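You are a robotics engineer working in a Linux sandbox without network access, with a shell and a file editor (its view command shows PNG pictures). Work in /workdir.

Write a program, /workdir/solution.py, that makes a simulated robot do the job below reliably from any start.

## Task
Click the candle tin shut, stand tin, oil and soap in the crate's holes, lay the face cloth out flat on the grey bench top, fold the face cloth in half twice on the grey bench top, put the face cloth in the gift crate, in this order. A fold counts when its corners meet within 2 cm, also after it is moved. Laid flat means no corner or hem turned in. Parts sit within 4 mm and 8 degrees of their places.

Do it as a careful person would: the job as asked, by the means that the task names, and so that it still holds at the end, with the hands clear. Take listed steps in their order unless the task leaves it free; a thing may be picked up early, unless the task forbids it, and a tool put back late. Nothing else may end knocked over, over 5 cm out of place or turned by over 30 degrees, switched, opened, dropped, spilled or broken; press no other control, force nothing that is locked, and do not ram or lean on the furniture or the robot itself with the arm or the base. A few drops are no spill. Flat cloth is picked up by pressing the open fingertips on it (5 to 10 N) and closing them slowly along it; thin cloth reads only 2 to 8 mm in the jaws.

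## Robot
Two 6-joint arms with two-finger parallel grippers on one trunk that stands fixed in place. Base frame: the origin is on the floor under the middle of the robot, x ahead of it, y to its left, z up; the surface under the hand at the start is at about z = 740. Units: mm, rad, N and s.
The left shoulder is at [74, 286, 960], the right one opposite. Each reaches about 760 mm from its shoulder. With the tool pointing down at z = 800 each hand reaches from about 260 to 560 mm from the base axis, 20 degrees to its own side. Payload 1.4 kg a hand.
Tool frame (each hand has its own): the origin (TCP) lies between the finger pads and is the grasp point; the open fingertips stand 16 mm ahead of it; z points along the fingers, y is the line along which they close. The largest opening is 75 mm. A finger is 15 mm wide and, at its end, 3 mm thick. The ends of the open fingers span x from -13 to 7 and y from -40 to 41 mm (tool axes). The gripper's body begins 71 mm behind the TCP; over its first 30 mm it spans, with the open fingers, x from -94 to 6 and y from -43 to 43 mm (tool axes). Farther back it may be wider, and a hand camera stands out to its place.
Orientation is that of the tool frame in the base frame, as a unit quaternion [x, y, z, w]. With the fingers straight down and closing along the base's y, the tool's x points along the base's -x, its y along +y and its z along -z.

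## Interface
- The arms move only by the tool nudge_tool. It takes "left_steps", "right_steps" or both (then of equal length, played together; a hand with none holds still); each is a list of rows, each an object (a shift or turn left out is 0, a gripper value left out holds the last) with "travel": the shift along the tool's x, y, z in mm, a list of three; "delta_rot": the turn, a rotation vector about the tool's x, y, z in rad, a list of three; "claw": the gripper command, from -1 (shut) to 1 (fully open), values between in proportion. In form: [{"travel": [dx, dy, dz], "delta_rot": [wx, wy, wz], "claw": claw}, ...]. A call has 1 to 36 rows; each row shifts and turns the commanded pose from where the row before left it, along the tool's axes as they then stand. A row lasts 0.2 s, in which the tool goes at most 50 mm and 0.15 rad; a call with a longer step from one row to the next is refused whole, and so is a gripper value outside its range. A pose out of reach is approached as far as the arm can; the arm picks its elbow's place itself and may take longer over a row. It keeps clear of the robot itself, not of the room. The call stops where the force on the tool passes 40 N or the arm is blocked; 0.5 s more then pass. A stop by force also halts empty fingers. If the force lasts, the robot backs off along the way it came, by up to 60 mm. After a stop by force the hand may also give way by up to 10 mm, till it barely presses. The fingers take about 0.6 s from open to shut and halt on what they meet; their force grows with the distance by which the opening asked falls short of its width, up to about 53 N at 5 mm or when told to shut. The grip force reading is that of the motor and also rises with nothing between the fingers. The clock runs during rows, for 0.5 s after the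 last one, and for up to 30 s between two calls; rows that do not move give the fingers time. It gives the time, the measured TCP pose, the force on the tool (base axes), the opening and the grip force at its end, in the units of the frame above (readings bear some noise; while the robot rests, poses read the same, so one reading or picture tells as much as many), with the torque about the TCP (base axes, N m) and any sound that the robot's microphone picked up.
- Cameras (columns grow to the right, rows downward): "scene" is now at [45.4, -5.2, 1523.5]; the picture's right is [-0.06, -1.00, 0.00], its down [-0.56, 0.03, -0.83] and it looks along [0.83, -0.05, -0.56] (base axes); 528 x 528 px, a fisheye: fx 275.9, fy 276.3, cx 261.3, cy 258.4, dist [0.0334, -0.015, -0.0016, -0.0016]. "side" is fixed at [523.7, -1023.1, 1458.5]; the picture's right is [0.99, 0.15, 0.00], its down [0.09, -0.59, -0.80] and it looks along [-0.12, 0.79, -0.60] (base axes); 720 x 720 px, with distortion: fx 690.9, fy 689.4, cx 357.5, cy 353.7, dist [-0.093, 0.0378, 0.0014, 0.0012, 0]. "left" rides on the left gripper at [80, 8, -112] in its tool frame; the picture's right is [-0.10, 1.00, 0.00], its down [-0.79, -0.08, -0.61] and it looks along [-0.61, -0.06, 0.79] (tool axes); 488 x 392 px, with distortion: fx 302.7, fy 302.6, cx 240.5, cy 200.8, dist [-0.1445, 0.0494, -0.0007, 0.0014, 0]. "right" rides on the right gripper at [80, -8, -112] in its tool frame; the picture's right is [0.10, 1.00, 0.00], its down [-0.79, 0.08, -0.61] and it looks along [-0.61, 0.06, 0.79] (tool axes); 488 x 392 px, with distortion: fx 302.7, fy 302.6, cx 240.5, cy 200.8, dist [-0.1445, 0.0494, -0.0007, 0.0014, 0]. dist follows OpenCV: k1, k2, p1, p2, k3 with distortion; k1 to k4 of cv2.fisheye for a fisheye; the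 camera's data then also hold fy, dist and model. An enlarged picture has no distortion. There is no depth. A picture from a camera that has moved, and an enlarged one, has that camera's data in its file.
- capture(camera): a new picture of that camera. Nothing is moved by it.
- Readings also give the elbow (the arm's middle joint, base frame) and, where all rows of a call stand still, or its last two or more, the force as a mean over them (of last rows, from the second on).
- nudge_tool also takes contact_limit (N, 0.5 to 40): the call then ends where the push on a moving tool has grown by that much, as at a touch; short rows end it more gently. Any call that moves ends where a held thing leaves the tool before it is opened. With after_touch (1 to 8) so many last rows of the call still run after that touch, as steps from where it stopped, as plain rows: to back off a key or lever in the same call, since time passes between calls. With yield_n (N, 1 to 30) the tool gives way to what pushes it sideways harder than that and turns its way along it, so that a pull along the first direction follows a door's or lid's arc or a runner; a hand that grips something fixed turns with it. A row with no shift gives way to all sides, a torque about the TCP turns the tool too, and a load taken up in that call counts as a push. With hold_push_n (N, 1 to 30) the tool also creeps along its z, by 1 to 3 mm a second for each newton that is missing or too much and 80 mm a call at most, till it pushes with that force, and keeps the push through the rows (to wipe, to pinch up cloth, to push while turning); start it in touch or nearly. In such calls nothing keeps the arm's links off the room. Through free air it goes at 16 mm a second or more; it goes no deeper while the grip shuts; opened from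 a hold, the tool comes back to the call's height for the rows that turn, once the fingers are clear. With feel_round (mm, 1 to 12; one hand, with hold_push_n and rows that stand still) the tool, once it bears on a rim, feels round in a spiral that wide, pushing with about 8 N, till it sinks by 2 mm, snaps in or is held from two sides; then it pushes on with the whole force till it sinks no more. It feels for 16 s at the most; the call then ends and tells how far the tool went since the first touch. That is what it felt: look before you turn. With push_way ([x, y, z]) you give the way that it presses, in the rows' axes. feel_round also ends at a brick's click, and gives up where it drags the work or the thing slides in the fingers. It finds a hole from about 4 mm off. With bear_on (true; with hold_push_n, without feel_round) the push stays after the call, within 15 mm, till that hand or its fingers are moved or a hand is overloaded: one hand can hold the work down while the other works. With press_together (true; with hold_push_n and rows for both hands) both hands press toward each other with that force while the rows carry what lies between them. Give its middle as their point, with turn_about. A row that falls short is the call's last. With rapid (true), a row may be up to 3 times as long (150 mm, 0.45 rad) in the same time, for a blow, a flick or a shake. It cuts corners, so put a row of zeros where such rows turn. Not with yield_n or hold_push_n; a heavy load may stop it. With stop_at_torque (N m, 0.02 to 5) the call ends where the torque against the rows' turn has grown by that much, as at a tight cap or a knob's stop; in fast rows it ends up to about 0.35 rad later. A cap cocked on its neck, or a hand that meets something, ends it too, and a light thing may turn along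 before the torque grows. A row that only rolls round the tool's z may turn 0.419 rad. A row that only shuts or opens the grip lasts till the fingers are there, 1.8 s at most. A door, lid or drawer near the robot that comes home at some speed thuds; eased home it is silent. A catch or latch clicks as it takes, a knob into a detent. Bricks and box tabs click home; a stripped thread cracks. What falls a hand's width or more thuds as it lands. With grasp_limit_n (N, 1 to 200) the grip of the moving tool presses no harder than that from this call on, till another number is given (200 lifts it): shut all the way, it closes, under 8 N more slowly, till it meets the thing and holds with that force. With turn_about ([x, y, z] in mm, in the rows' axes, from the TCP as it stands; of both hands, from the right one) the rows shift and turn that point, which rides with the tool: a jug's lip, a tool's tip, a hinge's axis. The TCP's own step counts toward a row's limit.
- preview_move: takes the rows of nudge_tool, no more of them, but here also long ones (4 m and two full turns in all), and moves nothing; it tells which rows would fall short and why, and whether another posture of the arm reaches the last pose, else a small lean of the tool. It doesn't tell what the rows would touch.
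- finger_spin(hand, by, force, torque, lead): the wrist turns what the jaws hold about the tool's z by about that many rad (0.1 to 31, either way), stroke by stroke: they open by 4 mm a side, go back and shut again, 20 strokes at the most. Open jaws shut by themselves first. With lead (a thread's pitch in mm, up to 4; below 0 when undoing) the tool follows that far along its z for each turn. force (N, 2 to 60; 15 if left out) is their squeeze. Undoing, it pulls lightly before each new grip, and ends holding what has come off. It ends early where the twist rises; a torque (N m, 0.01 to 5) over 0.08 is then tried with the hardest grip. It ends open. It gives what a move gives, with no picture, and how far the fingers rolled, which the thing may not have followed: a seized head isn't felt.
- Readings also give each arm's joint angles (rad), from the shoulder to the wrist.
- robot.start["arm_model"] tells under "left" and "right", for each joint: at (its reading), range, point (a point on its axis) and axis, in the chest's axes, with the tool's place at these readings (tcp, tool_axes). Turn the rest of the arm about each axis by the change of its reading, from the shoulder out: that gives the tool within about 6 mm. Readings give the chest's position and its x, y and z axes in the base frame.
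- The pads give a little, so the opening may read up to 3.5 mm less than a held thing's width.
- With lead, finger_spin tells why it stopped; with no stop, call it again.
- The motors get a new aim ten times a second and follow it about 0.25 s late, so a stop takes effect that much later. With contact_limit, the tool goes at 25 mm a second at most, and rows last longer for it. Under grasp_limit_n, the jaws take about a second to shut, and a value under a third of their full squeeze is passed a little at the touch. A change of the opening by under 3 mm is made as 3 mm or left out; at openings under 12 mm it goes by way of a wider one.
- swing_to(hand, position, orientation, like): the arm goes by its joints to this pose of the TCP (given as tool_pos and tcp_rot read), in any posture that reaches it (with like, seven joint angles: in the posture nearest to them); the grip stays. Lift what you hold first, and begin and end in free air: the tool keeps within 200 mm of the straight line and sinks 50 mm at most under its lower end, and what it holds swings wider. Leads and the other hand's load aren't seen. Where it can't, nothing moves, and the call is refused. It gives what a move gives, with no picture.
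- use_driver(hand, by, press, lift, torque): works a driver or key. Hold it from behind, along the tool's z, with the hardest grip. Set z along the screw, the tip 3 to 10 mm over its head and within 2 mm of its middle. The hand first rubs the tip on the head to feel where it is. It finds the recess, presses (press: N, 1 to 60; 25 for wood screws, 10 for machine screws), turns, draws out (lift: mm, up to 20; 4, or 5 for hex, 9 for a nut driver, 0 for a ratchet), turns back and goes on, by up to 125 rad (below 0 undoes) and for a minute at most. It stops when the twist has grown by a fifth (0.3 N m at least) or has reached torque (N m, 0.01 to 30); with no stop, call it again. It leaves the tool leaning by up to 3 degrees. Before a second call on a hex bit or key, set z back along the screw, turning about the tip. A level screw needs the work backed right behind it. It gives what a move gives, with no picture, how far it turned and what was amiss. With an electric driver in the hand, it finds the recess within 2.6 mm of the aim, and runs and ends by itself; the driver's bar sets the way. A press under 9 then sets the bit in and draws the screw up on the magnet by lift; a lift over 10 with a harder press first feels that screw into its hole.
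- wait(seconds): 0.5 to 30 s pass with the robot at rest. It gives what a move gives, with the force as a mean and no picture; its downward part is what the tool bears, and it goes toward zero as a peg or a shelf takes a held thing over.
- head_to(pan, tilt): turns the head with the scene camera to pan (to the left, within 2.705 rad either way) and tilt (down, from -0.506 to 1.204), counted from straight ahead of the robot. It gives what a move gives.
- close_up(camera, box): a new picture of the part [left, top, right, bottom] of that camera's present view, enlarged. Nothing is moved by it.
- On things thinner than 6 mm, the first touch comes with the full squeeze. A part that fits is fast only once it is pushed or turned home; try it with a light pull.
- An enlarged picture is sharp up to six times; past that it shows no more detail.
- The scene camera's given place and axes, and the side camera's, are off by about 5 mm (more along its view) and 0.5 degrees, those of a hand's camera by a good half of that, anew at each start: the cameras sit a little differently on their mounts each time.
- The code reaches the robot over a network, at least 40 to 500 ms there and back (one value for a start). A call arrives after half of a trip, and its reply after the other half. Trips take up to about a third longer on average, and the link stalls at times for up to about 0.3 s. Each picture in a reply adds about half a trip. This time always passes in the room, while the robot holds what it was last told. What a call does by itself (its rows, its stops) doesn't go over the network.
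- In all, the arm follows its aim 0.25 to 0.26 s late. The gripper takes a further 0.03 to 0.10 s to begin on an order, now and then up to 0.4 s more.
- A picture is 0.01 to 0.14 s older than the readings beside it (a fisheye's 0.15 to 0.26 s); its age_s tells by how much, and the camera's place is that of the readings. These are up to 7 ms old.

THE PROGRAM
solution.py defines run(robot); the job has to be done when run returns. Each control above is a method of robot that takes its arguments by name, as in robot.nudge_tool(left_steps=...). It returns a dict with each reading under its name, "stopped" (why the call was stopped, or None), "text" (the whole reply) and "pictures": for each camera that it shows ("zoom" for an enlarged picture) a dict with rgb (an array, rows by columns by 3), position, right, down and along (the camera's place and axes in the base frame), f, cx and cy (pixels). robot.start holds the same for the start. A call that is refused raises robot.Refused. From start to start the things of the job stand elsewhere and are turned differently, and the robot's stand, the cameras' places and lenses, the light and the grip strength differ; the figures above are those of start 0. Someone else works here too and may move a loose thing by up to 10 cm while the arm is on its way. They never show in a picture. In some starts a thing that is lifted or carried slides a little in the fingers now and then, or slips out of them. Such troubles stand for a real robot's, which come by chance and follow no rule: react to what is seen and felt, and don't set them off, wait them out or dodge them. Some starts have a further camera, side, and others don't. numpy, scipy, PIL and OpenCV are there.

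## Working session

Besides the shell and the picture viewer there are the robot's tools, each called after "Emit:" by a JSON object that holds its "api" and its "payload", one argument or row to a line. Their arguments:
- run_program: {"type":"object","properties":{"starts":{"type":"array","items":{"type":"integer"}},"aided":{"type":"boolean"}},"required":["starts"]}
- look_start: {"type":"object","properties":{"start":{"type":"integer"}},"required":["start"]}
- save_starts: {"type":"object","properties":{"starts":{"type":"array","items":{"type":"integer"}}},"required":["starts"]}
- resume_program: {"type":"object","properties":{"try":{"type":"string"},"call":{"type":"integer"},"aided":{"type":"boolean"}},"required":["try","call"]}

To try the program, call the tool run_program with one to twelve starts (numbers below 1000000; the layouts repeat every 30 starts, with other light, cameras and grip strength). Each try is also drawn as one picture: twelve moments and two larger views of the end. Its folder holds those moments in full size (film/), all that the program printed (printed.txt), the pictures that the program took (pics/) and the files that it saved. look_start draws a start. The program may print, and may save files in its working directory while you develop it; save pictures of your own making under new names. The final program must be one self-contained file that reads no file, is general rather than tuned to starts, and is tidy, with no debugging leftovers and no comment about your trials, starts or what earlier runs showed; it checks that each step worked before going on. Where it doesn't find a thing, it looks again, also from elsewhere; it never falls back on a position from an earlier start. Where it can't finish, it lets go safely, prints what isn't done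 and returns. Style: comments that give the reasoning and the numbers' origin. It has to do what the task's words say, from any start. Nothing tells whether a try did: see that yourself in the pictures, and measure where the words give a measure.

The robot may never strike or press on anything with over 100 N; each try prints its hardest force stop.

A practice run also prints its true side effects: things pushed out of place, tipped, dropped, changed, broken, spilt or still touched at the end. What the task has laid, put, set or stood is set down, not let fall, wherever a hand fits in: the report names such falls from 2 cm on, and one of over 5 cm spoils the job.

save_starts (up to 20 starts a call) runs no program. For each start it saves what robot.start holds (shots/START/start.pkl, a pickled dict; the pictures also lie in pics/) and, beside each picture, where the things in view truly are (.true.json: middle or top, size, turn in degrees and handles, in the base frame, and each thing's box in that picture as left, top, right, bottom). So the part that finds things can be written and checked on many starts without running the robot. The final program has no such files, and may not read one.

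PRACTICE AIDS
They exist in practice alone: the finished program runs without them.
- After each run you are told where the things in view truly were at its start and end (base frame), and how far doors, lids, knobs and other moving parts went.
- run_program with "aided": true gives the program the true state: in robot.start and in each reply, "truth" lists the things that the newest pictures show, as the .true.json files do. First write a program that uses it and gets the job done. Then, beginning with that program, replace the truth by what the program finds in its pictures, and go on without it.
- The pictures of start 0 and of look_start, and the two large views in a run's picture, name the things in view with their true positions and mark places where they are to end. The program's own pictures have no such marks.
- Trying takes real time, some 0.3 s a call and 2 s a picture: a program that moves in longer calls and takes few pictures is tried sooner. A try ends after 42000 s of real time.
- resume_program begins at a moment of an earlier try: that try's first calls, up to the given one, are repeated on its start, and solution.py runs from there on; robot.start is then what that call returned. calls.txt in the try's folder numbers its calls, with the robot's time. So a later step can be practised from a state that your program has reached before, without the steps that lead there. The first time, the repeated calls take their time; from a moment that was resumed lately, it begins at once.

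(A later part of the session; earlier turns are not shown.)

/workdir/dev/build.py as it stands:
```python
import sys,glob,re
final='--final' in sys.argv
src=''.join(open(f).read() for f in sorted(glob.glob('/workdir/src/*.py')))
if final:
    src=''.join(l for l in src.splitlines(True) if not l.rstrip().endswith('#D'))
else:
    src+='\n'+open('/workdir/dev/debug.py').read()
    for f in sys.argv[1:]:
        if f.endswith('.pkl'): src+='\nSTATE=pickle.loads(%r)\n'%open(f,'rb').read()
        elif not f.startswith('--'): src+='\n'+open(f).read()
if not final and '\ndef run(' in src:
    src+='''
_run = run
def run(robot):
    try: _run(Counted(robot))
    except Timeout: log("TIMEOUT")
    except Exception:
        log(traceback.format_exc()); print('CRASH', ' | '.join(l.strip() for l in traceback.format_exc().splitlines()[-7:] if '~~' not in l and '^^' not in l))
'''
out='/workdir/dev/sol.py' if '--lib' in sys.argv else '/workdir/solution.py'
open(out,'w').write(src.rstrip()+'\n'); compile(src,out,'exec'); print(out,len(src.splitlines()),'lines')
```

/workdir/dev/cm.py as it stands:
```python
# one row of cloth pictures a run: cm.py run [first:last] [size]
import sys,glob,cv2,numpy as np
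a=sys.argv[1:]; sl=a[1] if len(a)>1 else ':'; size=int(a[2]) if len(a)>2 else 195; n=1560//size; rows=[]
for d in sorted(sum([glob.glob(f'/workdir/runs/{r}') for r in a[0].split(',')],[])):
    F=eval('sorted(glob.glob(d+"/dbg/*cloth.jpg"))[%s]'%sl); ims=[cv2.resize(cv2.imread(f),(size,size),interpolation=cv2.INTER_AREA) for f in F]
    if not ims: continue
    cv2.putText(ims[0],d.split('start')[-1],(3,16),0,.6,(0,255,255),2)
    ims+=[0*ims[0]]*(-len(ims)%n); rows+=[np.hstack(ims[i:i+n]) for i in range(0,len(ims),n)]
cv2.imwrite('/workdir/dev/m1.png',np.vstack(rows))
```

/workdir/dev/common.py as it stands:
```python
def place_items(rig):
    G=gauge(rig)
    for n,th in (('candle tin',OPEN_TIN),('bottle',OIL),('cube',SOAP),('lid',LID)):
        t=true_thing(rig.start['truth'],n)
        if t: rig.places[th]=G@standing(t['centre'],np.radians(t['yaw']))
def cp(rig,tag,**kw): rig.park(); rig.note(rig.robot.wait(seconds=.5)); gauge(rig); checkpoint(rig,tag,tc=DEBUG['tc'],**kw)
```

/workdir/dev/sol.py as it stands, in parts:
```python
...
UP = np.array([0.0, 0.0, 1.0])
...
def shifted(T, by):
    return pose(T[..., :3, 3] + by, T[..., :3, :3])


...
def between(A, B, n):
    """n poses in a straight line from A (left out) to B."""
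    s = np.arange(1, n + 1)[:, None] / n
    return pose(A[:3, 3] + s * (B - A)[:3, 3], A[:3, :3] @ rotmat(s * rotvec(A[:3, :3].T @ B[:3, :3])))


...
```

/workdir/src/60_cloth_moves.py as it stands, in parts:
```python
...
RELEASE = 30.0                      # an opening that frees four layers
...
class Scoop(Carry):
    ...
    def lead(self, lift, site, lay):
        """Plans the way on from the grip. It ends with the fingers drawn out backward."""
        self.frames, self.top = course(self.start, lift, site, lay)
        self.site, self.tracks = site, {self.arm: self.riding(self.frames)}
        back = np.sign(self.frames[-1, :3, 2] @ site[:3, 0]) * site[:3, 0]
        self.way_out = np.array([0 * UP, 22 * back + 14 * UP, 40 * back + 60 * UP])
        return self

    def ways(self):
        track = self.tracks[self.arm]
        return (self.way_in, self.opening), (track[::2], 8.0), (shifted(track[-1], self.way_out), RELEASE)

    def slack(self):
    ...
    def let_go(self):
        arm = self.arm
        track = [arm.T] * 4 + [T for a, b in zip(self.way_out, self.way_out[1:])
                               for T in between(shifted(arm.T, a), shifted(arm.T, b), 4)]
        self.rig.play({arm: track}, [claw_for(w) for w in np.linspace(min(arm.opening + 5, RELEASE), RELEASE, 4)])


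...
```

```bash
cd /workdir; python3 - <<'EOF'
p='src/60_cloth_moves.py'; s=open(p).read()
s=s.replace('''        back = np.sign(self.frames[-1, :3, 2] @ site[:3, 0]) * site[:3, 0]
        self.way_out = np.array([0 * UP, 22 * back + 14 * UP, 40 * back + 60 * UP])
        return self
''','''        return self

    def way_out(self, T):
        back = np.sign(0.1 - T[:3, 2] @ self.site[:3, 0]) * self.site[:3, 0]
        return shifted(T, np.array([0 * UP, 22 * back + 14 * UP, 40 * back + 60 * UP]))
''').replace('''"""Plans the way on from the grip. It ends with the fingers drawn out backward."""''','''"""Plans the way on from the grip."""''')
s=s.replace("(shifted(track[-1], self.way_out), RELEASE)","(self.way_out(track[-1]), RELEASE)")
s=s.replace('''        arm = self.arm
        track = [arm.T] * 4 + [T for a, b in zip(self.way_out, self.way_out[1:])
                               for T in between(shifted(arm.T, a), shifted(arm.T, b), 4)]
''','''        """Opens the fingers and draws them out backward."""
        arm, way = self.arm, self.way_out(self.arm.T)
        track = np.concatenate([[arm.T] * 4] + [between(A, B, 4) for A, B in zip(way, way[1:])])
''')
open(p,'w').write(s)
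EOF
python3 dev/build.py dev/common.py dev/c10.py runs/024_start37/state_flat0.pkl; python3 dev/dry.py 024_start37 2,3,4,4 | cut -c1-150 | grep -v " T "; python3 dev/build.py dev/common.py dev/c10.py runs/024_start37/state_cal.pkl; python3 dev/dry.py 024_start37 0,1,9,2,3,4,4 | cut -c1-170 | grep -v " T " | head -30;  python3 dev/build.py dev/common.py dev/c10.py
```

```text
/workdir/solution.py 1995 lines
 127.5 CLOTH area 1.02 sides [296. 292. 295. 297.] true 1.00 [297. 293. 295. 296.] 747.00
 128.0 CHECKPOINT flat0 call 70
 128.0 drag 36.24
 128.0 carry [('left', [90.0, 0.0]), ('right', [90.0, 0.0])] [286.4 176.7 740. ] [-10.7   0. ] -> [465.9 131.6 740. ] [-11.5   0. ] 0.00 rows 17
 138.3 pinch 0 36.00 left [310.8 306.4 766.1] [79.3  0.  -0. ] off [ 0.   0.  10.1] w 8 [0 0 0]
 138.3 pinch 0 36.00 right [261.9  46.9 766.1] [79.3 -0.  -0. ] off [ 0.   0.  10.1] w 8 [0 0 0]
 143.5 aim [9.  4.5 9.  2. ]
 154.3 CLOTH area 0.50 sides [300. 147. 296. 144.] true 0.51 [296.  16. 296.  10.] 757.00
 154.8 CHECKPOINT half0 call 80
 154.8 VAR2 {'inside': 75.0, 'slide': 36.0}
 154.8 scoop left [90.0, 43.0] [513.1 274.5 740. ] [-101.7    0. ] -> [458.    8.8 740. ] [-101.7    0. ] -0.77 back 0.60 slack 0.39
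 169.5 within 6.00 corner moved [ 2. -0.]
 183.5 CLOTH area 0.25 sides [145. 135. 150. 149.] true 0.27 [11. 14. 29. 16.] 770.00
 184.0 CHECKPOINT quarter0 call 90
 184.0 VAR3 {'inside': 65.0, 'lean': 1.05, 'push': 0.0, 'hangs': (0.35, 0.7)}
 184.0 scoop right [-90.0, 29.0] [458.9  -5.1 740. ] [77.9  0. ] -> [437.3 -45.8 740. ] [70.8  0. ] -0.25 back (0.7, 24, 0.35) slack 0.41
 212.7 CLOTH area 0.25 sides [145. 135. 150. 149.] true 0.27 [11. 14. 29. 16.] 770.00
 212.7 inbay False

/workdir/solution.py 1995 lines
  50.1 CLOTH area 0.30 sides [260.  89. 202.  97.] true 0.31 [ 97. 163. 261.  63.] 802.00
  50.1 corner [ 416.3 -126. ] 1.14 True
  50.1 carry [('left', [180.0, 0.0])] [ 429.2 -100.1  740. ] [63.4  0. ] -> [351.3 380.5 740. ] [-75.9   0. ] 0.67 rows 68
  61.6 pinch 0 36.00 left [432.  -94.5 767.2] [-116.6   22.9    0. ] off [ 0.   0.  10.1] w 8 [0 0 0]
  88.7 CLOTH area 0.53 sides [  5. 426.   4. 424.] true 0.52 [232. 236. 288. 282.] 762.00
  88.7 hem [ 387.6 -193.3] [561.6  36.5] 1.17 True
  88.7 carry [('right', [-90.0, 0.0]), ('left', [180.0, 0.0])] [464.8 -64.1 740. ] [144.5   0. ] -> [551.4 134.5 740. ] [176.5   0. ] 2.01 rows 53
  98.4 pinch 0 33.00 right [ 394.7 -162.2  765.7] [54.5 -0.  -0. ] off [0.  0.  9.7] w 8 [0 0 0]
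  98.4 pinch 0 33.00 left [531.3  36.6 766.7] [-35.5  16.    0. ] off [0.  0.  9.7] w 8 [0 0 0]
 121.2 CLOTH area 0.85 sides [284. 207. 289. 290.] true 0.84 [293. 291. 123. 284.] 762.00
 121.2 turn over [520.3 194. ] [263.   68.6] 0.33 True
 121.2 carry [('left', [90.0, 0.0]), ('right', [90.0, 0.0])] [397.3 119.6 740. ] [-64.   0.] -> [535.9 199.4 740. ] [-6.1  0. ] 2.23 rows 52
 131.1 pinch 0 36.00 left [511.6 175.3 766.1] [26.  0.  0.] off [ 0.   0.  10.1] w 8 [0 0 0]
 131.1 pinch 0 36.00 right [283.   63.9 766.1] [26.  0. -0.] off [ 0.  -0.  10.1] w 8 [0 0 0]
 156.3 CLOTH area 1.02 sides [296. 292. 295. 297.] true 1.00 [297. 293. 295. 296.] 747.00
 156.8 CHECKPOINT flat0 call 72
 156.8 drag 36.24
 156.8 carry [('left', [90.0, 0.0]), ('right', [90.0, 0.0])] [286.4 176.7 740. ] [-10.7   0. ] -> [465.9 131.6 740. ] [-11.5   0. ] 0.00 rows 17
 167.1 pinch 0 36.00 left [310.8 306.4 766.1] [79.3  0.  -0. ] off [ 0.   0.  10.1] w 8 [0 0 0]
 167.1 pinch 0 36.00 right [261.9  46.9 766.1] [79.3 -0.  -0. ] off [ 0.   0.  10.1] w 8 [0 0 0]
 172.3 aim [9.  4.5 9.  2. ]
 183.1 CLOTH area 0.50 sides [300. 147. 296. 144.] true 0.51 [296.  16. 296.  10.] 757.00
 183.6 CHECKPOINT half0 call 82
 183.6 VAR2 {'inside': 65.0, 'slide': 26.0}
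 183.6 scoop left [90.0, 43.0] [522.9 272.4 740. ] [-101.7    0. ] -> [467.8   6.8 740. ] [-101.7    0. ] -0.77 back 0.60 slack 0.40
 197.3 within 6.00 corner moved [ 2. -0.]
 211.3 CLOTH area 0.25 sides [145. 135. 150. 149.] true 0.27 [11. 14. 29. 16.] 770.00
 211.8 CHECKPOINT quarter0 call 92
 211.8 VAR3 {'inside': 50.0, 'lean': 1.17, 'push': 18.0, 'hangs': (0.7,)}
 211.8 scoop right [-90.0, 0.0] [473.6  -8.2 740. ] [77.9  0. ] -> [451.5 -50.7 740. ] [70.8  0. ] -0.40 back (0.7, 24, 0.7) slack 0.43
/workdir/solution.py 1993 lines
```

Emit:
{"api": "run_program", "payload": {
  "starts": [4,6,7,10,14,17,20,21,22,26,37,40],
  "aided": true
}}

```text
start 4: the program ran to its end; ended at 488 s after 192 calls; force stops 0; side effects: none; picture: runs/026_start4/film.png
truly, at the start (base frame, mm): gift crate middle [538.0, -335.0, 760.0], turned -97.0 degrees; copper candle tin middle [308.0, -586.0, 765.0], turned -40.0 degrees; bath oil bottle middle [424.0, -564.0, 778.0], turned -118.0 degrees; soap cube middle [344.0, -510.0, 757.0], turned -4.0 degrees; copper tin lid middle [323.0, -432.0, 746.0], turned -112.0 degrees; face cloth middle [376.0, -90.0, 765.0], its own corners [[400.0, -16.0, 743.0], [336.0, -95.0, 743.0], [390.0, -234.0, 743.0], [442.0, -8.0, 743.0]], 28% lying open; grey bench top top [523.0, -150.0, 740.0], turned -90.0 degrees; gift crate top [542.0, -298.0, 745.0], turned -97.0 degrees
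truly, at the end (base frame, mm): gift crate middle [538.0, -335.0, 760.0], turned -97.0 degrees; copper candle tin middle [308.0, -586.0, 765.0], turned -40.0 degrees; bath oil bottle middle [424.0, -564.0, 778.0], turned -118.0 degrees; soap cube middle [344.0, -510.0, 757.0], turned -4.0 degrees; copper tin lid middle [323.0, -432.0, 746.0], turned -112.0 degrees; face cloth middle [536.0, -290.0, 763.0], its own corners [[608.0, -364.0, 751.0], [591.0, -318.0, 748.0], [579.0, -375.0, 749.0], [601.0, -377.0, 748.0]], 26% lying open; grey bench top top [523.0, -150.0, 740.0], turned -90.0 degrees; gift crate top [542.0, -298.0, 745.0], turned -97.0 degrees

start 6: the program ran to its end; ended at 379 s after 133 calls; force stops 0; side effects: none; picture: runs/026_start6/film.png
truly, at the start (base frame, mm): gift crate middle [502.0, -373.0, 760.0], turned -63.0 degrees; copper candle tin middle [253.0, -474.0, 765.0], turned 63.0 degrees; bath oil bottle middle [209.0, -224.0, 778.0], turned 25.0 degrees; soap cube middle [309.0, -264.0, 757.0], turned -178.0 degrees; copper tin lid middle [225.0, -573.0, 746.0], turned 57.0 degrees; face cloth middle [411.0, -59.0, 763.0], its own corners [[415.0, 13.0, 744.0], [354.0, -78.0, 743.0], [445.0, -213.0, 743.0], [439.0, 26.0, 743.0]], 31% lying open; grey bench top top [423.0, -100.0, 740.0], turned -90.0 degrees; gift crate top [484.0, -339.0, 745.0], turned -63.0 degrees
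truly, at the end (base frame, mm): gift crate middle [502.0, -373.0, 760.0], turned -63.0 degrees; copper candle tin middle [253.0, -474.0, 765.0], turned 63.0 degrees; bath oil bottle middle [209.0, -224.0, 778.0], turned 25.0 degrees; soap cube middle [309.0, -264.0, 757.0], turned -178.0 degrees; copper tin lid middle [225.0, -573.0, 746.0], turned 57.0 degrees; face cloth middle [406.0, 74.0, 752.0], its own corners [[303.0, 252.0, 754.0], [375.0, 12.0, 742.0], [466.0, -18.0, 743.0], [419.0, 36.0, 743.0]], 40% lying open; grey bench top top [423.0, -100.0, 740.0], turned -90.0 degrees; gift crate top [484.0, -339.0, 745.0], turned -63.0 degrees

start 7: the program ran to its end; ended at 439 s after 161 calls; force stops 0; side effects: none; picture: runs/026_start7/film.png
truly, at the start (base frame, mm): gift crate middle [533.0, -356.0, 760.0], turned 69.0 degrees; copper candle tin middle [323.0, -200.0, 765.0], turned 147.0 degrees; bath oil bottle middle [333.0, -486.0, 778.0], turned -28.0 degrees; soap cube middle [255.0, -48.0, 757.0], turned 169.0 degrees; copper tin lid middle [304.0, -363.0, 746.0], turned 137.0 degrees; face cloth middle [451.0, 33.0, 763.0], its own corners [[473.0, 97.0, 743.0], [397.0, 36.0, 743.0], [422.0, -125.0, 743.0], [535.0, 110.0, 743.0]], 31% lying open; grey bench top top [473.0, -50.0, 740.0], turned -90.0 degrees; gift crate top [520.0, -392.0, 745.0], turned 69.0 degrees
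truly, at the end (base frame, mm): gift crate middle [533.0, -356.0, 760.0], turned 69.0 degrees; copper candle tin middle [323.0, -200.0, 765.0], turned 147.0 degrees; bath oil bottle middle [333.0, -486.0, 778.0], turned -28.0 degrees; soap cube middle [255.0, -48.0, 757.0], turned 169.0 degrees; copper tin lid middle [304.0, -363.0, 746.0], turned 137.0 degrees; face cloth middle [445.0, 145.0, 744.0], its own corners [[341.0, 303.0, 743.0], [286.0, 11.0, 743.0], [581.0, 0.0, 745.0], [584.0, 294.0, 743.0]], 93% lying open; grey bench top top [473.0, -50.0, 740.0], turned -90.0 degrees; gift crate top [520.0, -392.0, 745.0], turned 69.0 degrees

start 10: the program ran to its end; ended at 406 s after 160 calls; force stops 0; side effects: none; picture: runs/026_start10/film.png
truly, at the start (base frame, mm): gift crate middle [518.0, -389.0, 760.0], turned 179.0 degrees; copper candle tin middle [330.0, -218.0, 765.0], turned -5.0 degrees; bath oil bottle middle [315.0, -565.0, 778.0], turned 113.0 degrees; soap cube middle [339.0, -643.0, 757.0], turned -14.0 degrees; copper tin lid middle [299.0, -423.0, 746.0], turned -106.0 degrees; face cloth middle [427.0, -59.0, 764.0], its own corners [[431.0, 8.0, 743.0], [377.0, -70.0, 744.0], [451.0, -212.0, 743.0], [446.0, 16.0, 743.0]], 30% lying open; grey bench top top [473.0, -150.0, 740.0], turned -90.0 degrees; gift crate top [556.0, -390.0, 745.0], turned 179.0 degrees
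truly, at the end (base frame, mm): gift crate middle [518.0, -389.0, 760.0], turned 179.0 degrees; copper candle tin middle [330.0, -218.0, 765.0], turned -5.0 degrees; bath oil bottle middle [315.0, -565.0, 778.0], turned 113.0 degrees; soap cube middle [339.0, -643.0, 757.0], turned -14.0 degrees; copper tin lid middle [299.0, -423.0, 746.0], turned -106.0 degrees; face cloth middle [391.0, 154.0, 744.0], its own corners [[303.0, 308.0, 743.0], [230.0, 21.0, 743.0], [522.0, -6.0, 743.0], [542.0, 291.0, 749.0]], 94% lying open; grey bench top top [473.0, -150.0, 740.0], turned -90.0 degrees; gift crate top [556.0, -390.0, 745.0], turned 179.0 degrees

start 14: the program ran to its end; ended at 404 s after 146 calls; force stops 0; side effects: none; picture: runs/026_start14/film.png
truly, at the start (base frame, mm): gift crate middle [546.0, -365.0, 760.0], turned 52.0 degrees; copper candle tin middle [310.0, -464.0, 765.0], turned 99.0 degrees; bath oil bottle middle [235.0, -594.0, 778.0], turned 110.0 degrees; soap cube middle [306.0, -574.0, 757.0], turned -134.0 degrees; copper tin lid middle [318.0, -333.0, 746.0], turned -77.0 degrees; face cloth middle [452.0, -7.0, 765.0], its own corners [[478.0, 68.0, 743.0], [410.0, -12.0, 743.0], [465.0, -144.0, 743.0], [528.0, 73.0, 744.0]], 28% lying open; grey bench top top [473.0, -100.0, 740.0], turned -90.0 degrees; gift crate top [523.0, -395.0, 745.0], turned 52.0 degrees
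truly, at the end (base frame, mm): gift crate middle [546.0, -365.0, 760.0], turned 52.0 degrees; copper candle tin middle [310.0, -464.0, 765.0], turned 99.0 degrees; bath oil bottle middle [235.0, -594.0, 778.0], turned 110.0 degrees; soap cube middle [306.0, -574.0, 757.0], turned -134.0 degrees; copper tin lid middle [318.0, -333.0, 746.0], turned -77.0 degrees; face cloth middle [467.0, 99.0, 753.0], its own corners [[522.0, 18.0, 750.0], [520.0, 124.0, 766.0], [544.0, 28.0, 744.0], [524.0, 23.0, 746.0]], 28% lying open; grey bench top top [473.0, -100.0, 740.0], turned -90.0 degrees; gift crate top [523.0, -395.0, 745.0], turned 52.0 degrees

start 17: the program ran to its end; ended at 415 s after 172 calls; force stops 0; side effects: none; picture: runs/026_start17/film.png
truly, at the start (base frame, mm): gift crate middle [605.0, -410.0, 760.0], turned 138.0 degrees; copper candle tin middle [352.0, -255.0, 765.0], turned -81.0 degrees; bath oil bottle middle [379.0, -411.0, 778.0], turned 160.0 degrees; soap cube middle [386.0, -539.0, 757.0], turned 121.0 degrees; copper tin lid middle [304.0, -355.0, 746.0], turned -66.0 degrees; face cloth middle [478.0, -40.0, 764.0], its own corners [[515.0, 13.0, 745.0], [422.0, -25.0, 743.0], [427.0, -191.0, 743.0], [546.0, 17.0, 743.0]], 31% lying open; grey bench top top [523.0, -50.0, 740.0], turned -90.0 degrees; gift crate top [633.0, -436.0, 745.0], turned 138.0 degrees
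truly, at the end (base frame, mm): gift crate middle [605.0, -410.0, 760.0], turned 138.0 degrees; copper candle tin middle [352.0, -255.0, 765.0], turned -81.0 degrees; bath oil bottle middle [379.0, -411.0, 778.0], turned 160.0 degrees; soap cube middle [386.0, -539.0, 757.0], turned 121.0 degrees; copper tin lid middle [304.0, -355.0, 746.0], turned -66.0 degrees; face cloth middle [486.0, 116.0, 745.0], its own corners [[616.0, 281.0, 743.0], [510.0, 20.0, 743.0], [378.0, -56.0, 743.0], [324.0, 236.0, 744.0]], 87% lying open; grey bench top top [523.0, -50.0, 740.0], turned -90.0 degrees; gift crate top [633.0, -436.0, 745.0], turned 138.0 degrees

start 20: the program ran to its end; ended at 468 s after 181 calls; force stops 0; side effects: none; picture: runs/026_start20/film.png
truly, at the start (base frame, mm): gift crate middle [568.0, -362.0, 760.0], turned 131.0 degrees; copper candle tin middle [314.0, -232.0, 765.0], turned 158.0 degrees; bath oil bottle middle [325.0, -374.0, 778.0], turned -140.0 degrees; soap cube middle [297.0, -540.0, 757.0], turned -130.0 degrees; copper tin lid middle [323.0, -452.0, 746.0], turned 64.0 degrees; face cloth middle [496.0, 10.0, 766.0], its own corners [[549.0, 57.0, 743.0], [449.0, 21.0, 743.0], [423.0, -127.0, 743.0], [559.0, 56.0, 743.0]], 27% lying open; grey bench top top [523.0, -100.0, 740.0], turned -90.0 degrees; gift crate top [593.0, -390.0, 745.0], turned 131.0 degrees
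truly, at the end (base frame, mm): gift crate middle [568.0, -362.0, 760.0], turned 131.0 degrees; copper candle tin middle [314.0, -232.0, 765.0], turned 158.0 degrees; bath oil bottle middle [325.0, -374.0, 778.0], turned -140.0 degrees; soap cube middle [297.0, -540.0, 757.0], turned -130.0 degrees; copper tin lid middle [323.0, -452.0, 746.0], turned 64.0 degrees; face cloth middle [486.0, 117.0, 751.0], its own corners [[613.0, 176.0, 743.0], [554.0, 25.0, 743.0], [521.0, 26.0, 751.0], [525.0, 18.0, 758.0]], 37% lying open; grey bench top top [523.0, -100.0, 740.0], turned -90.0 degrees; gift crate top [593.0, -390.0, 745.0], turned 131.0 degrees

start 21: the program ran to its end; ended at 398 s after 150 calls; force stops 1, the hardest at 40 N; side effects: none; picture: runs/026_start21/film.png
truly, at the start (base frame, mm): gift crate middle [603.0, -408.0, 760.0], turned 171.0 degrees; copper candle tin middle [376.0, -200.0, 765.0], turned -94.0 degrees; bath oil bottle middle [371.0, -401.0, 778.0], turned -58.0 degrees; soap cube middle [348.0, -471.0, 757.0], turned 63.0 degrees; copper tin lid middle [379.0, -551.0, 746.0], turned 34.0 degrees; face cloth middle [527.0, 16.0, 765.0], its own corners [[554.0, 78.0, 743.0], [475.0, 19.0, 743.0], [495.0, -139.0, 743.0], [571.0, 83.0, 743.0]], 29% lying open; grey bench top top [573.0, -50.0, 740.0], turned -90.0 degrees; gift crate top [640.0, -414.0, 745.0], turned 171.0 degrees
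truly, at the end (base frame, mm): gift crate middle [603.0, -408.0, 760.0], turned 171.0 degrees; copper candle tin middle [376.0, -200.0, 765.0], turned -94.0 degrees; bath oil bottle middle [371.0, -401.0, 778.0], turned -58.0 degrees; soap cube middle [348.0, -471.0, 757.0], turned 63.0 degrees; copper tin lid middle [379.0, -551.0, 746.0], turned 34.0 degrees; face cloth middle [457.0, 175.0, 750.0], its own corners [[363.0, 101.0, 744.0], [556.0, 16.0, 743.0], [492.0, 101.0, 757.0], [436.0, 382.0, 743.0]], 46% lying open; grey bench top top [573.0, -50.0, 740.0], turned -90.0 degrees; gift crate top [640.0, -414.0, 745.0], turned 171.0 degrees

start 22: the program ran to its end; ended at 533 s after 217 calls; force stops 0; side effects: none; picture: runs/026_start22/film.png
truly, at the start (base frame, mm): gift crate middle [535.0, -506.0, 760.0], turned 41.0 degrees; copper candle tin middle [344.0, -227.0, 765.0], turned -67.0 degrees; bath oil bottle middle [313.0, -456.0, 778.0], turned -168.0 degrees; soap cube middle [234.0, -373.0, 757.0], turned -172.0 degrees; copper tin lid middle [301.0, -605.0, 746.0], turned -107.0 degrees; face cloth middle [394.0, -50.0, 764.0], its own corners [[415.0, 24.0, 743.0], [341.0, -47.0, 743.0], [379.0, -200.0, 743.0], [463.0, 28.0, 744.0]], 30% lying open; grey bench top top [473.0, -150.0, 740.0], turned -90.0 degrees; gift crate top [506.0, -531.0, 745.0], turned 41.0 degrees
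truly, at the end (base frame, mm): gift crate middle [535.0, -506.0, 760.0], turned 41.0 degrees; copper candle tin middle [344.0, -227.0, 765.0], turned -67.0 degrees; bath oil bottle middle [313.0, -456.0, 778.0], turned -168.0 degrees; soap cube middle [234.0, -373.0, 757.0], turned -172.0 degrees; copper tin lid middle [301.0, -605.0, 746.0], turned -107.0 degrees; face cloth middle [500.0, -543.0, 761.0], its own corners [[478.0, -643.0, 764.0], [490.0, -630.0, 773.0], [484.0, -630.0, 748.0], [479.0, -635.0, 753.0]], 26% lying open; grey bench top top [473.0, -150.0, 740.0], turned -90.0 degrees; gift crate top [506.0, -531.0, 745.0], turned 41.0 degrees

start 26: the program ran to its end; ended at 496 s after 198 calls; force stops 0; side effects: none; picture: runs/026_start26/film.png
truly, at the start (base frame, mm): gift crate middle [654.0, -382.0, 760.0], turned 142.0 degrees; copper candle tin middle [362.0, -231.0, 765.0], turned -80.0 degrees; bath oil bottle middle [347.0, -389.0, 778.0], turned -41.0 degrees; soap cube middle [433.0, -541.0, 757.0], turned 32.0 degrees; copper tin lid middle [393.0, -317.0, 746.0], turned -112.0 degrees; face cloth middle [537.0, 37.0, 765.0], its own corners [[573.0, 93.0, 743.0], [487.0, 39.0, 743.0], [497.0, -115.0, 743.0], [585.0, 98.0, 743.0]], 29% lying open; grey bench top top [573.0, -50.0, 740.0], turned -90.0 degrees; gift crate top [685.0, -405.0, 745.0], turned 142.0 degrees
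truly, at the end (base frame, mm): gift crate middle [654.0, -382.0, 760.0], turned 142.0 degrees; copper candle tin middle [362.0, -231.0, 765.0], turned -80.0 degrees; bath oil bottle middle [347.0, -389.0, 778.0], turned -41.0 degrees; soap cube middle [433.0, -541.0, 757.0], turned 32.0 degrees; copper tin lid middle [393.0, -317.0, 746.0], turned -112.0 degrees; face cloth middle [461.0, 38.0, 753.0], its own corners [[470.0, -68.0, 750.0], [454.0, -51.0, 743.0], [516.0, -34.0, 743.0], [492.0, -59.0, 749.0]], 29% lying open; grey bench top top [573.0, -50.0, 740.0], turned -90.0 degrees; gift crate top [685.0, -405.0, 745.0], turned 142.0 degrees

start 37: the program ran to its end; ended at 331 s after 138 calls; force stops 0; side effects: none; picture: runs/026_start37/film.png
truly, at the start (base frame, mm): gift crate middle [533.0, -356.0, 760.0], turned 69.0 degrees; copper candle tin middle [323.0, -200.0, 765.0], turned 147.0 degrees; bath oil bottle middle [333.0, -486.0, 778.0], turned -28.0 degrees; soap cube middle [255.0, -48.0, 757.0], turned 169.0 degrees; copper tin lid middle [304.0, -363.0, 746.0], turned 137.0 degrees; face cloth middle [451.0, 33.0, 763.0], its own corners [[473.0, 97.0, 743.0], [397.0, 36.0, 743.0], [422.0, -125.0, 743.0], [535.0, 110.0, 743.0]], 31% lying open; grey bench top top [473.0, -50.0, 740.0], turned -90.0 degrees; gift crate top [520.0, -392.0, 745.0], turned 69.0 degrees
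truly, at the end (base frame, mm): gift crate middle [533.0, -356.0, 760.0], turned 69.0 degrees; copper candle tin middle [323.0, -200.0, 765.0], turned 147.0 degrees; bath oil bottle middle [333.0, -486.0, 778.0], turned -28.0 degrees; soap cube middle [255.0, -48.0, 757.0], turned 169.0 degrees; copper tin lid middle [304.0, -363.0, 746.0], turned 137.0 degrees; face cloth middle [516.0, -391.0, 757.0], its own corners [[547.0, -488.0, 754.0], [573.0, -472.0, 750.0], [598.0, -449.0, 751.0], [549.0, -484.0, 748.0]], 30% lying open; grey bench top top [473.0, -50.0, 740.0], turned -90.0 degrees; gift crate top [520.0, -392.0, 745.0], turned 69.0 degrees

start 40: the program ran to its end; ended at 362 s after 155 calls; force stops 0; side effects: none; picture: runs/026_start40/film.png
truly, at the start (base frame, mm): gift crate middle [518.0, -389.0, 760.0], turned 179.0 degrees; copper candle tin middle [330.0, -218.0, 765.0], turned -5.0 degrees; bath oil bottle middle [315.0, -565.0, 778.0], turned 113.0 degrees; soap cube middle [339.0, -643.0, 757.0], turned -14.0 degrees; copper tin lid middle [299.0, -423.0, 746.0], turned -106.0 degrees; face cloth middle [427.0, -59.0, 764.0], its own corners [[431.0, 8.0, 743.0], [377.0, -69.0, 744.0], [451.0, -212.0, 743.0], [446.0, 16.0, 743.0]], 30% lying open; grey bench top top [473.0, -150.0, 740.0], turned -90.0 degrees; gift crate top [556.0, -389.0, 745.0], turned 179.0 degrees
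truly, at the end (base frame, mm): gift crate middle [518.0, -389.0, 760.0], turned 179.0 degrees; copper candle tin middle [330.0, -218.0, 765.0], turned -5.0 degrees; bath oil bottle middle [315.0, -565.0, 778.0], turned 113.0 degrees; soap cube middle [339.0, -643.0, 757.0], turned -14.0 degrees; copper tin lid middle [299.0, -423.0, 746.0], turned -106.0 degrees; face cloth middle [538.0, -385.0, 758.0], its own corners [[463.0, -452.0, 755.0], [475.0, -452.0, 754.0], [467.0, -451.0, 748.0], [479.0, -462.0, 763.0]], 25% lying open; grey bench top top [473.0, -150.0, 740.0], turned -90.0 degrees; gift crate top [556.0, -389.0, 745.0], turned 179.0 degrees
```

```bash
cd /workdir; for s in 4 6 7 10 14 17 20 21 22 26 37 40; do echo "== $s"; grep -h "RES\|VAR\|aim\|drag\|within\|no s\|Error\|Trouble\|trouble\|inbay\|stop:" runs/026_start$s/log.txt | sed 's/\[\[.*\]\] RES/RES/' | cut -c1-150; done
```

```text
== 4
 187.4 drag 97.12
 206.1 aim [15.3 -0.7 11.7 -4.4]
 218.7   T f1 after [36.2, 35.8] RES L [-16, 1, 4] R [0, 3, 7]
 221.0 VAR2 {'inside': 75.0, 'slide': 26.0}
 240.6 within 21.73 corner moved [-13.  -1.]
 256.5   T f2 after [30.1] RES [[-6, 0], [17, -18], [-6, 0]] SPREAD 29
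 259.0 VAR3 {'inside': 65.0, 'lean': 1.17, 'push': 18.0, 'hangs': (0.35, 0.7)}
 291.3   T st after [30.2] RES [[-19, -4], [-32, 2], [-2, -18]] SPREAD 36
 291.3 inbay False
 383.2 drag 83.42
 400.8 aim [20.5  5.2 11.9  3.5]
 413.6   T f1 after [36.3, 36.3] RES L [-5, -8, 9] R [-4, -8, 10]
 416.1 VAR2 {'inside': 75.0, 'slide': 26.0}
 435.0 within 28.07 corner moved [-19.    1.5]
 450.7   T f2 after [30.6] RES [[7, -4], [9, -7], [4, -5]] SPREAD 11
 453.1 VAR3 {'inside': 65.0, 'lean': 1.05, 'push': 0.0, 'hangs': (0.35, 0.7)}
 486.8   T st after [29.8] RES [[-58, 5], [-57, -17], [-44, -22]] SPREAD 60
 486.8 inbay True
== 6
== 7
 147.5 drag 43.55
 168.0 aim [21.3  0.6 19.9 -0.4]
 181.3   T f1 after [36.0, 36.3] RES L [-27, -4, 12] R [-16, 1, 6]
 184.0 VAR2 {'inside': 75.0, 'slide': 36.0}
 204.7 within 41.55 corner moved [-33.    2.5]
 226.2   T f2 after [30.4] RES [[-2, -14], [14, -31], [2, -8]] SPREAD 34
 228.9 VAR3 {'inside': 50.0, 'lean': 1.17, 'push': 18.0, 'hangs': (0.35, 0.7)}
 261.5   T st after [29.8] RES [[-3, 7], [-11, 24], [5, -2]] SPREAD 30
 261.5 inbay False
 318.4    stop: stopped in row 2 (left hand): the held thing left the tool; the commanded pose is now the  [] 283.99110504562407
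== 10
 167.0 drag 68.03
 193.1 aim [12.9 11.1 20.6  8.9]
 204.7   T f1 after [36.2, 36.2] RES L [-8, -6, 9] R [-22, -6, 6]
 206.5 VAR2 {'inside': 75.0, 'slide': 36.0}
 220.7 within 14.45 corner moved [-5.  -2.5]
 235.5   T f2 after [29.7] RES [[-1, -21], [-24, -11], [-157, 56]] SPREAD 174
== 14
 331.2 drag 41.18
 347.9 aim [19.   1.3 22.9 -3.2]
 361.0   T f1 after [36.0, 35.6] RES L [-17, -8, 12] R [-21, -6, 12]
 363.4 VAR2 {'inside': 75.0, 'slide': 26.0}
 378.1 within 22.49 corner moved [-15.   -0.5]
 398.6   T f2 after [29.4] RES [[5, -20], [11, -22], [-95, -26]] SPREAD 106
== 17
 160.0 drag 78.82
 175.4 aim [ 1.5  6.4 11.9  1.5]
 186.4   T f1 after [35.8, 35.9] RES L [9, -11, 4] R [-7, -8, 5]
 187.9 VAR2 {'inside': 65.0, 'slide': 26.0}
 202.2 within 23.55 corner moved [-14.5   1.5]
 221.9   T f2 after [30.0] RES [[7, -7], [10, -6], [-172, 29]] SPREAD 185
== 20
 198.0 drag 71.77
 215.7 aim [16.7 -0.5 12.6 -1.2]
 228.5   T f1 after [35.7, 35.7] RES L [-11, 1, 13] R [-12, -4, 7]
 230.9 VAR2 {'inside': 75.0, 'slide': 36.0}
 251.6 within 33.56 corner moved [-25.  -1.]
 267.2   T f2 after [29.7] RES [[0, -12], [13, -13], [-8, 0]] SPREAD 25
 269.7 VAR3 {'inside': 65.0, 'lean': 1.17, 'push': 0.0, 'hangs': (0.7,)}
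 307.6   T st after [30.6] RES [[-53, 24], [-56, 16], [-25, 4]] SPREAD 58
 307.6 inbay False
 393.5 drag 65.57
 414.6 aim [21.4  5.7 27.9  7.9]
 428.1   T f1 after [36.6, 36.3] RES L [-22, -7, 6] R [-34, -1, 15]
 430.5 VAR2 {'inside': 75.0, 'slide': 26.0}
 446.0 within 8.11 corner moved [-0.  1.]
 462.1   T f2 after [30.0] RES [[1, -33], [9, -29], [-154, 50]] SPREAD 181
== 21
 127.9    stop: stopped in row 3 (left hand): the held thing left the tool; the commanded pose is now the  [] 373.50050335823147
 132.9 trouble the cloth slipped out
 182.9 drag 130
 204.8 aim [25.1 -3.1 18.1  5.4]
 218.3   T f1 after [35.8, 36.2] RES L [-7, -5, 12] R [-18, -9, 7]
 220.8 VAR2 {'inside': 75.0, 'slide': 26.0}
 236.3 within 11.87 corner moved [-3. -4.]
 253.0   T f2 after [30.0] RES [[2, -15], [16, -15], [-140, 58]] SPREAD 173
 281.9    stop: stopped in row 15 (left hand): the held thing left the tool; the commanded pose is now the [] 370.9612617063413
 290.4 trouble the cloth slipped out
 384.6    stop: stopped in row 4 (right hand): the held thing left the tool; the commanded pose is now the [] 25.667487768868284
 389.5 trouble the cloth slipped out
== 22
 159.8 drag 60.76
 176.7 aim [18.3  3.7 14.8  5.3]
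 188.5   T f1 after [36.0, 35.8] RES L [3, -14, 4] R [-7, -4, 11]
 190.6 VAR2 {'inside': 75.0, 'slide': 36.0}
 210.2 within 25.17 corner moved [-17.   0.]
 229.9   T f2 after [29.6] RES [[2, -6], [19, -12], [13, -11]] SPREAD 22
 232.0 VAR3 {'inside': 65.0, 'lean': 1.05, 'push': 0.0, 'hangs': (0.35, 0.7)}
 268.1   T st after [29.6] RES [[-10, 9], [-28, 15], [-19, 10]] SPREAD 31
 268.1 inbay False
 427.2 drag 72.47
 443.8 aim [-0.9  3.1  7.7  2.6]
 455.3   T f1 after [36.0, 36.4] RES L [7, -4, 9] R [0, -2, 9]
 457.3 VAR2 {'inside': 65.0, 'slide': 26.0}
 471.4 within 19.45 corner moved [-11.   -3.5]
 491.4   T f2 after [29.8] RES [[3, 0], [15, -5], [2, -8]] SPREAD 16
 493.4 VAR3 {'inside': 50.0, 'lean': 1.17, 'push': 0.0, 'hangs': (0.7,)}
 532.6   T st after [29.6] RES [[-7, 0], [-13, -6], [5, -4]] SPREAD 18
 532.6 inbay True
== 26
 138.0 drag 92.23
 156.0    stop: stopped in row 2 (left hand): the held thing left the tool; the commanded pose is now the  [] 25.891927355790614
 167.3 aim [11.1 13.7  8.7  0.1]
 178.7   T f1 after [35.8, 35.6] RES L [5, -18, 5] R [-24, -14, 12]
 180.6 VAR2 {'inside': 75.0, 'slide': 36.0}
 204.7 within 23.96 corner moved [-16.   -1.5]
 219.3   T f2 after [29.8] RES [[13, -25], [11, 0], [11, -2]] SPREAD 28
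 221.2 VAR3 {'inside': 65.0, 'lean': 1.05, 'push': 18.0, 'hangs': (0.35, 0.7)}
 256.8   T st after [29.6] RES [[-16, 24], [-16, -7], [-13, -9]] SPREAD 33
 256.8 inbay False
 377.2 drag 120.69
 393.9 aim [16.2  1.4 13.6 -2.9]
 405.7   T f1 after [36.4, 35.6] RES L [-9, -2, 6] R [-14, -5, 8]
 407.6 VAR2 {'inside': 75.0, 'slide': 26.0}
 421.4 within 21.08 corner moved [-12.   -0.5]
 441.0   T f2 after [29.8] RES [[2, -13], [17, -13], [4, -1]] SPREAD 21
 442.9 VAR3 {'inside': 65.0, 'lean': 1.17, 'push': 0.0, 'hangs': (0.7,)}
 492.8   T st after [30.4] RES [[-50, 41], [-54, 18], [-34, 5]] SPREAD 64
 492.8 inbay False
== 37
 228.9 drag 42.27
 248.3 aim [20.4  3.8 22.9  0.2]
 260.1   T f1 after [36.4, 35.6] RES L [-20, -6, 2] R [-19, 1, 0]
 262.6 VAR2 {'inside': 65.0, 'slide': 36.0}
 277.1 within 7.54 corner moved [ 2. -5.]
 292.4   T f2 after [29.7] RES [[-1, -20], [6, -21], [-9, -1]] SPREAD 25
 294.1 VAR3 {'inside': 65.0, 'lean': 1.17, 'push': 18.0, 'hangs': (0.7,)}
 330.1   T st after [29.4] RES [[-50, 33], [-55, 34], [-30, 15]] SPREAD 64
 330.1 inbay True
== 40
 266.3 drag 69.13
 286.9 aim [7.6 3.  9.2 2.5]
 297.8   T f1 after [36.3, 36.6] RES L [-3, -4, 5] R [-5, -1, 5]
 299.4 VAR2 {'inside': 65.0, 'slide': 26.0}
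 313.1 within 28.18 corner moved [-18.5   1. ]
 327.4   T f2 after [30.0] RES [[-1, -6], [13, -9], [-1, 0]] SPREAD 17
 329.0 VAR3 {'inside': 65.0, 'lean': 1.17, 'push': 0.0, 'hangs': (0.35, 0.7)}
 361.6   T st after [30.4] RES [[8, -1], [-4, -1], [12, -11]] SPREAD 19
 361.6 inbay True
```

```bash
cd /workdir; python3 dev/cm.py '026_start4,026_start6,026_start7,026_start10,026_start14,026_start17' :16 195
```

```text
(no output)
```

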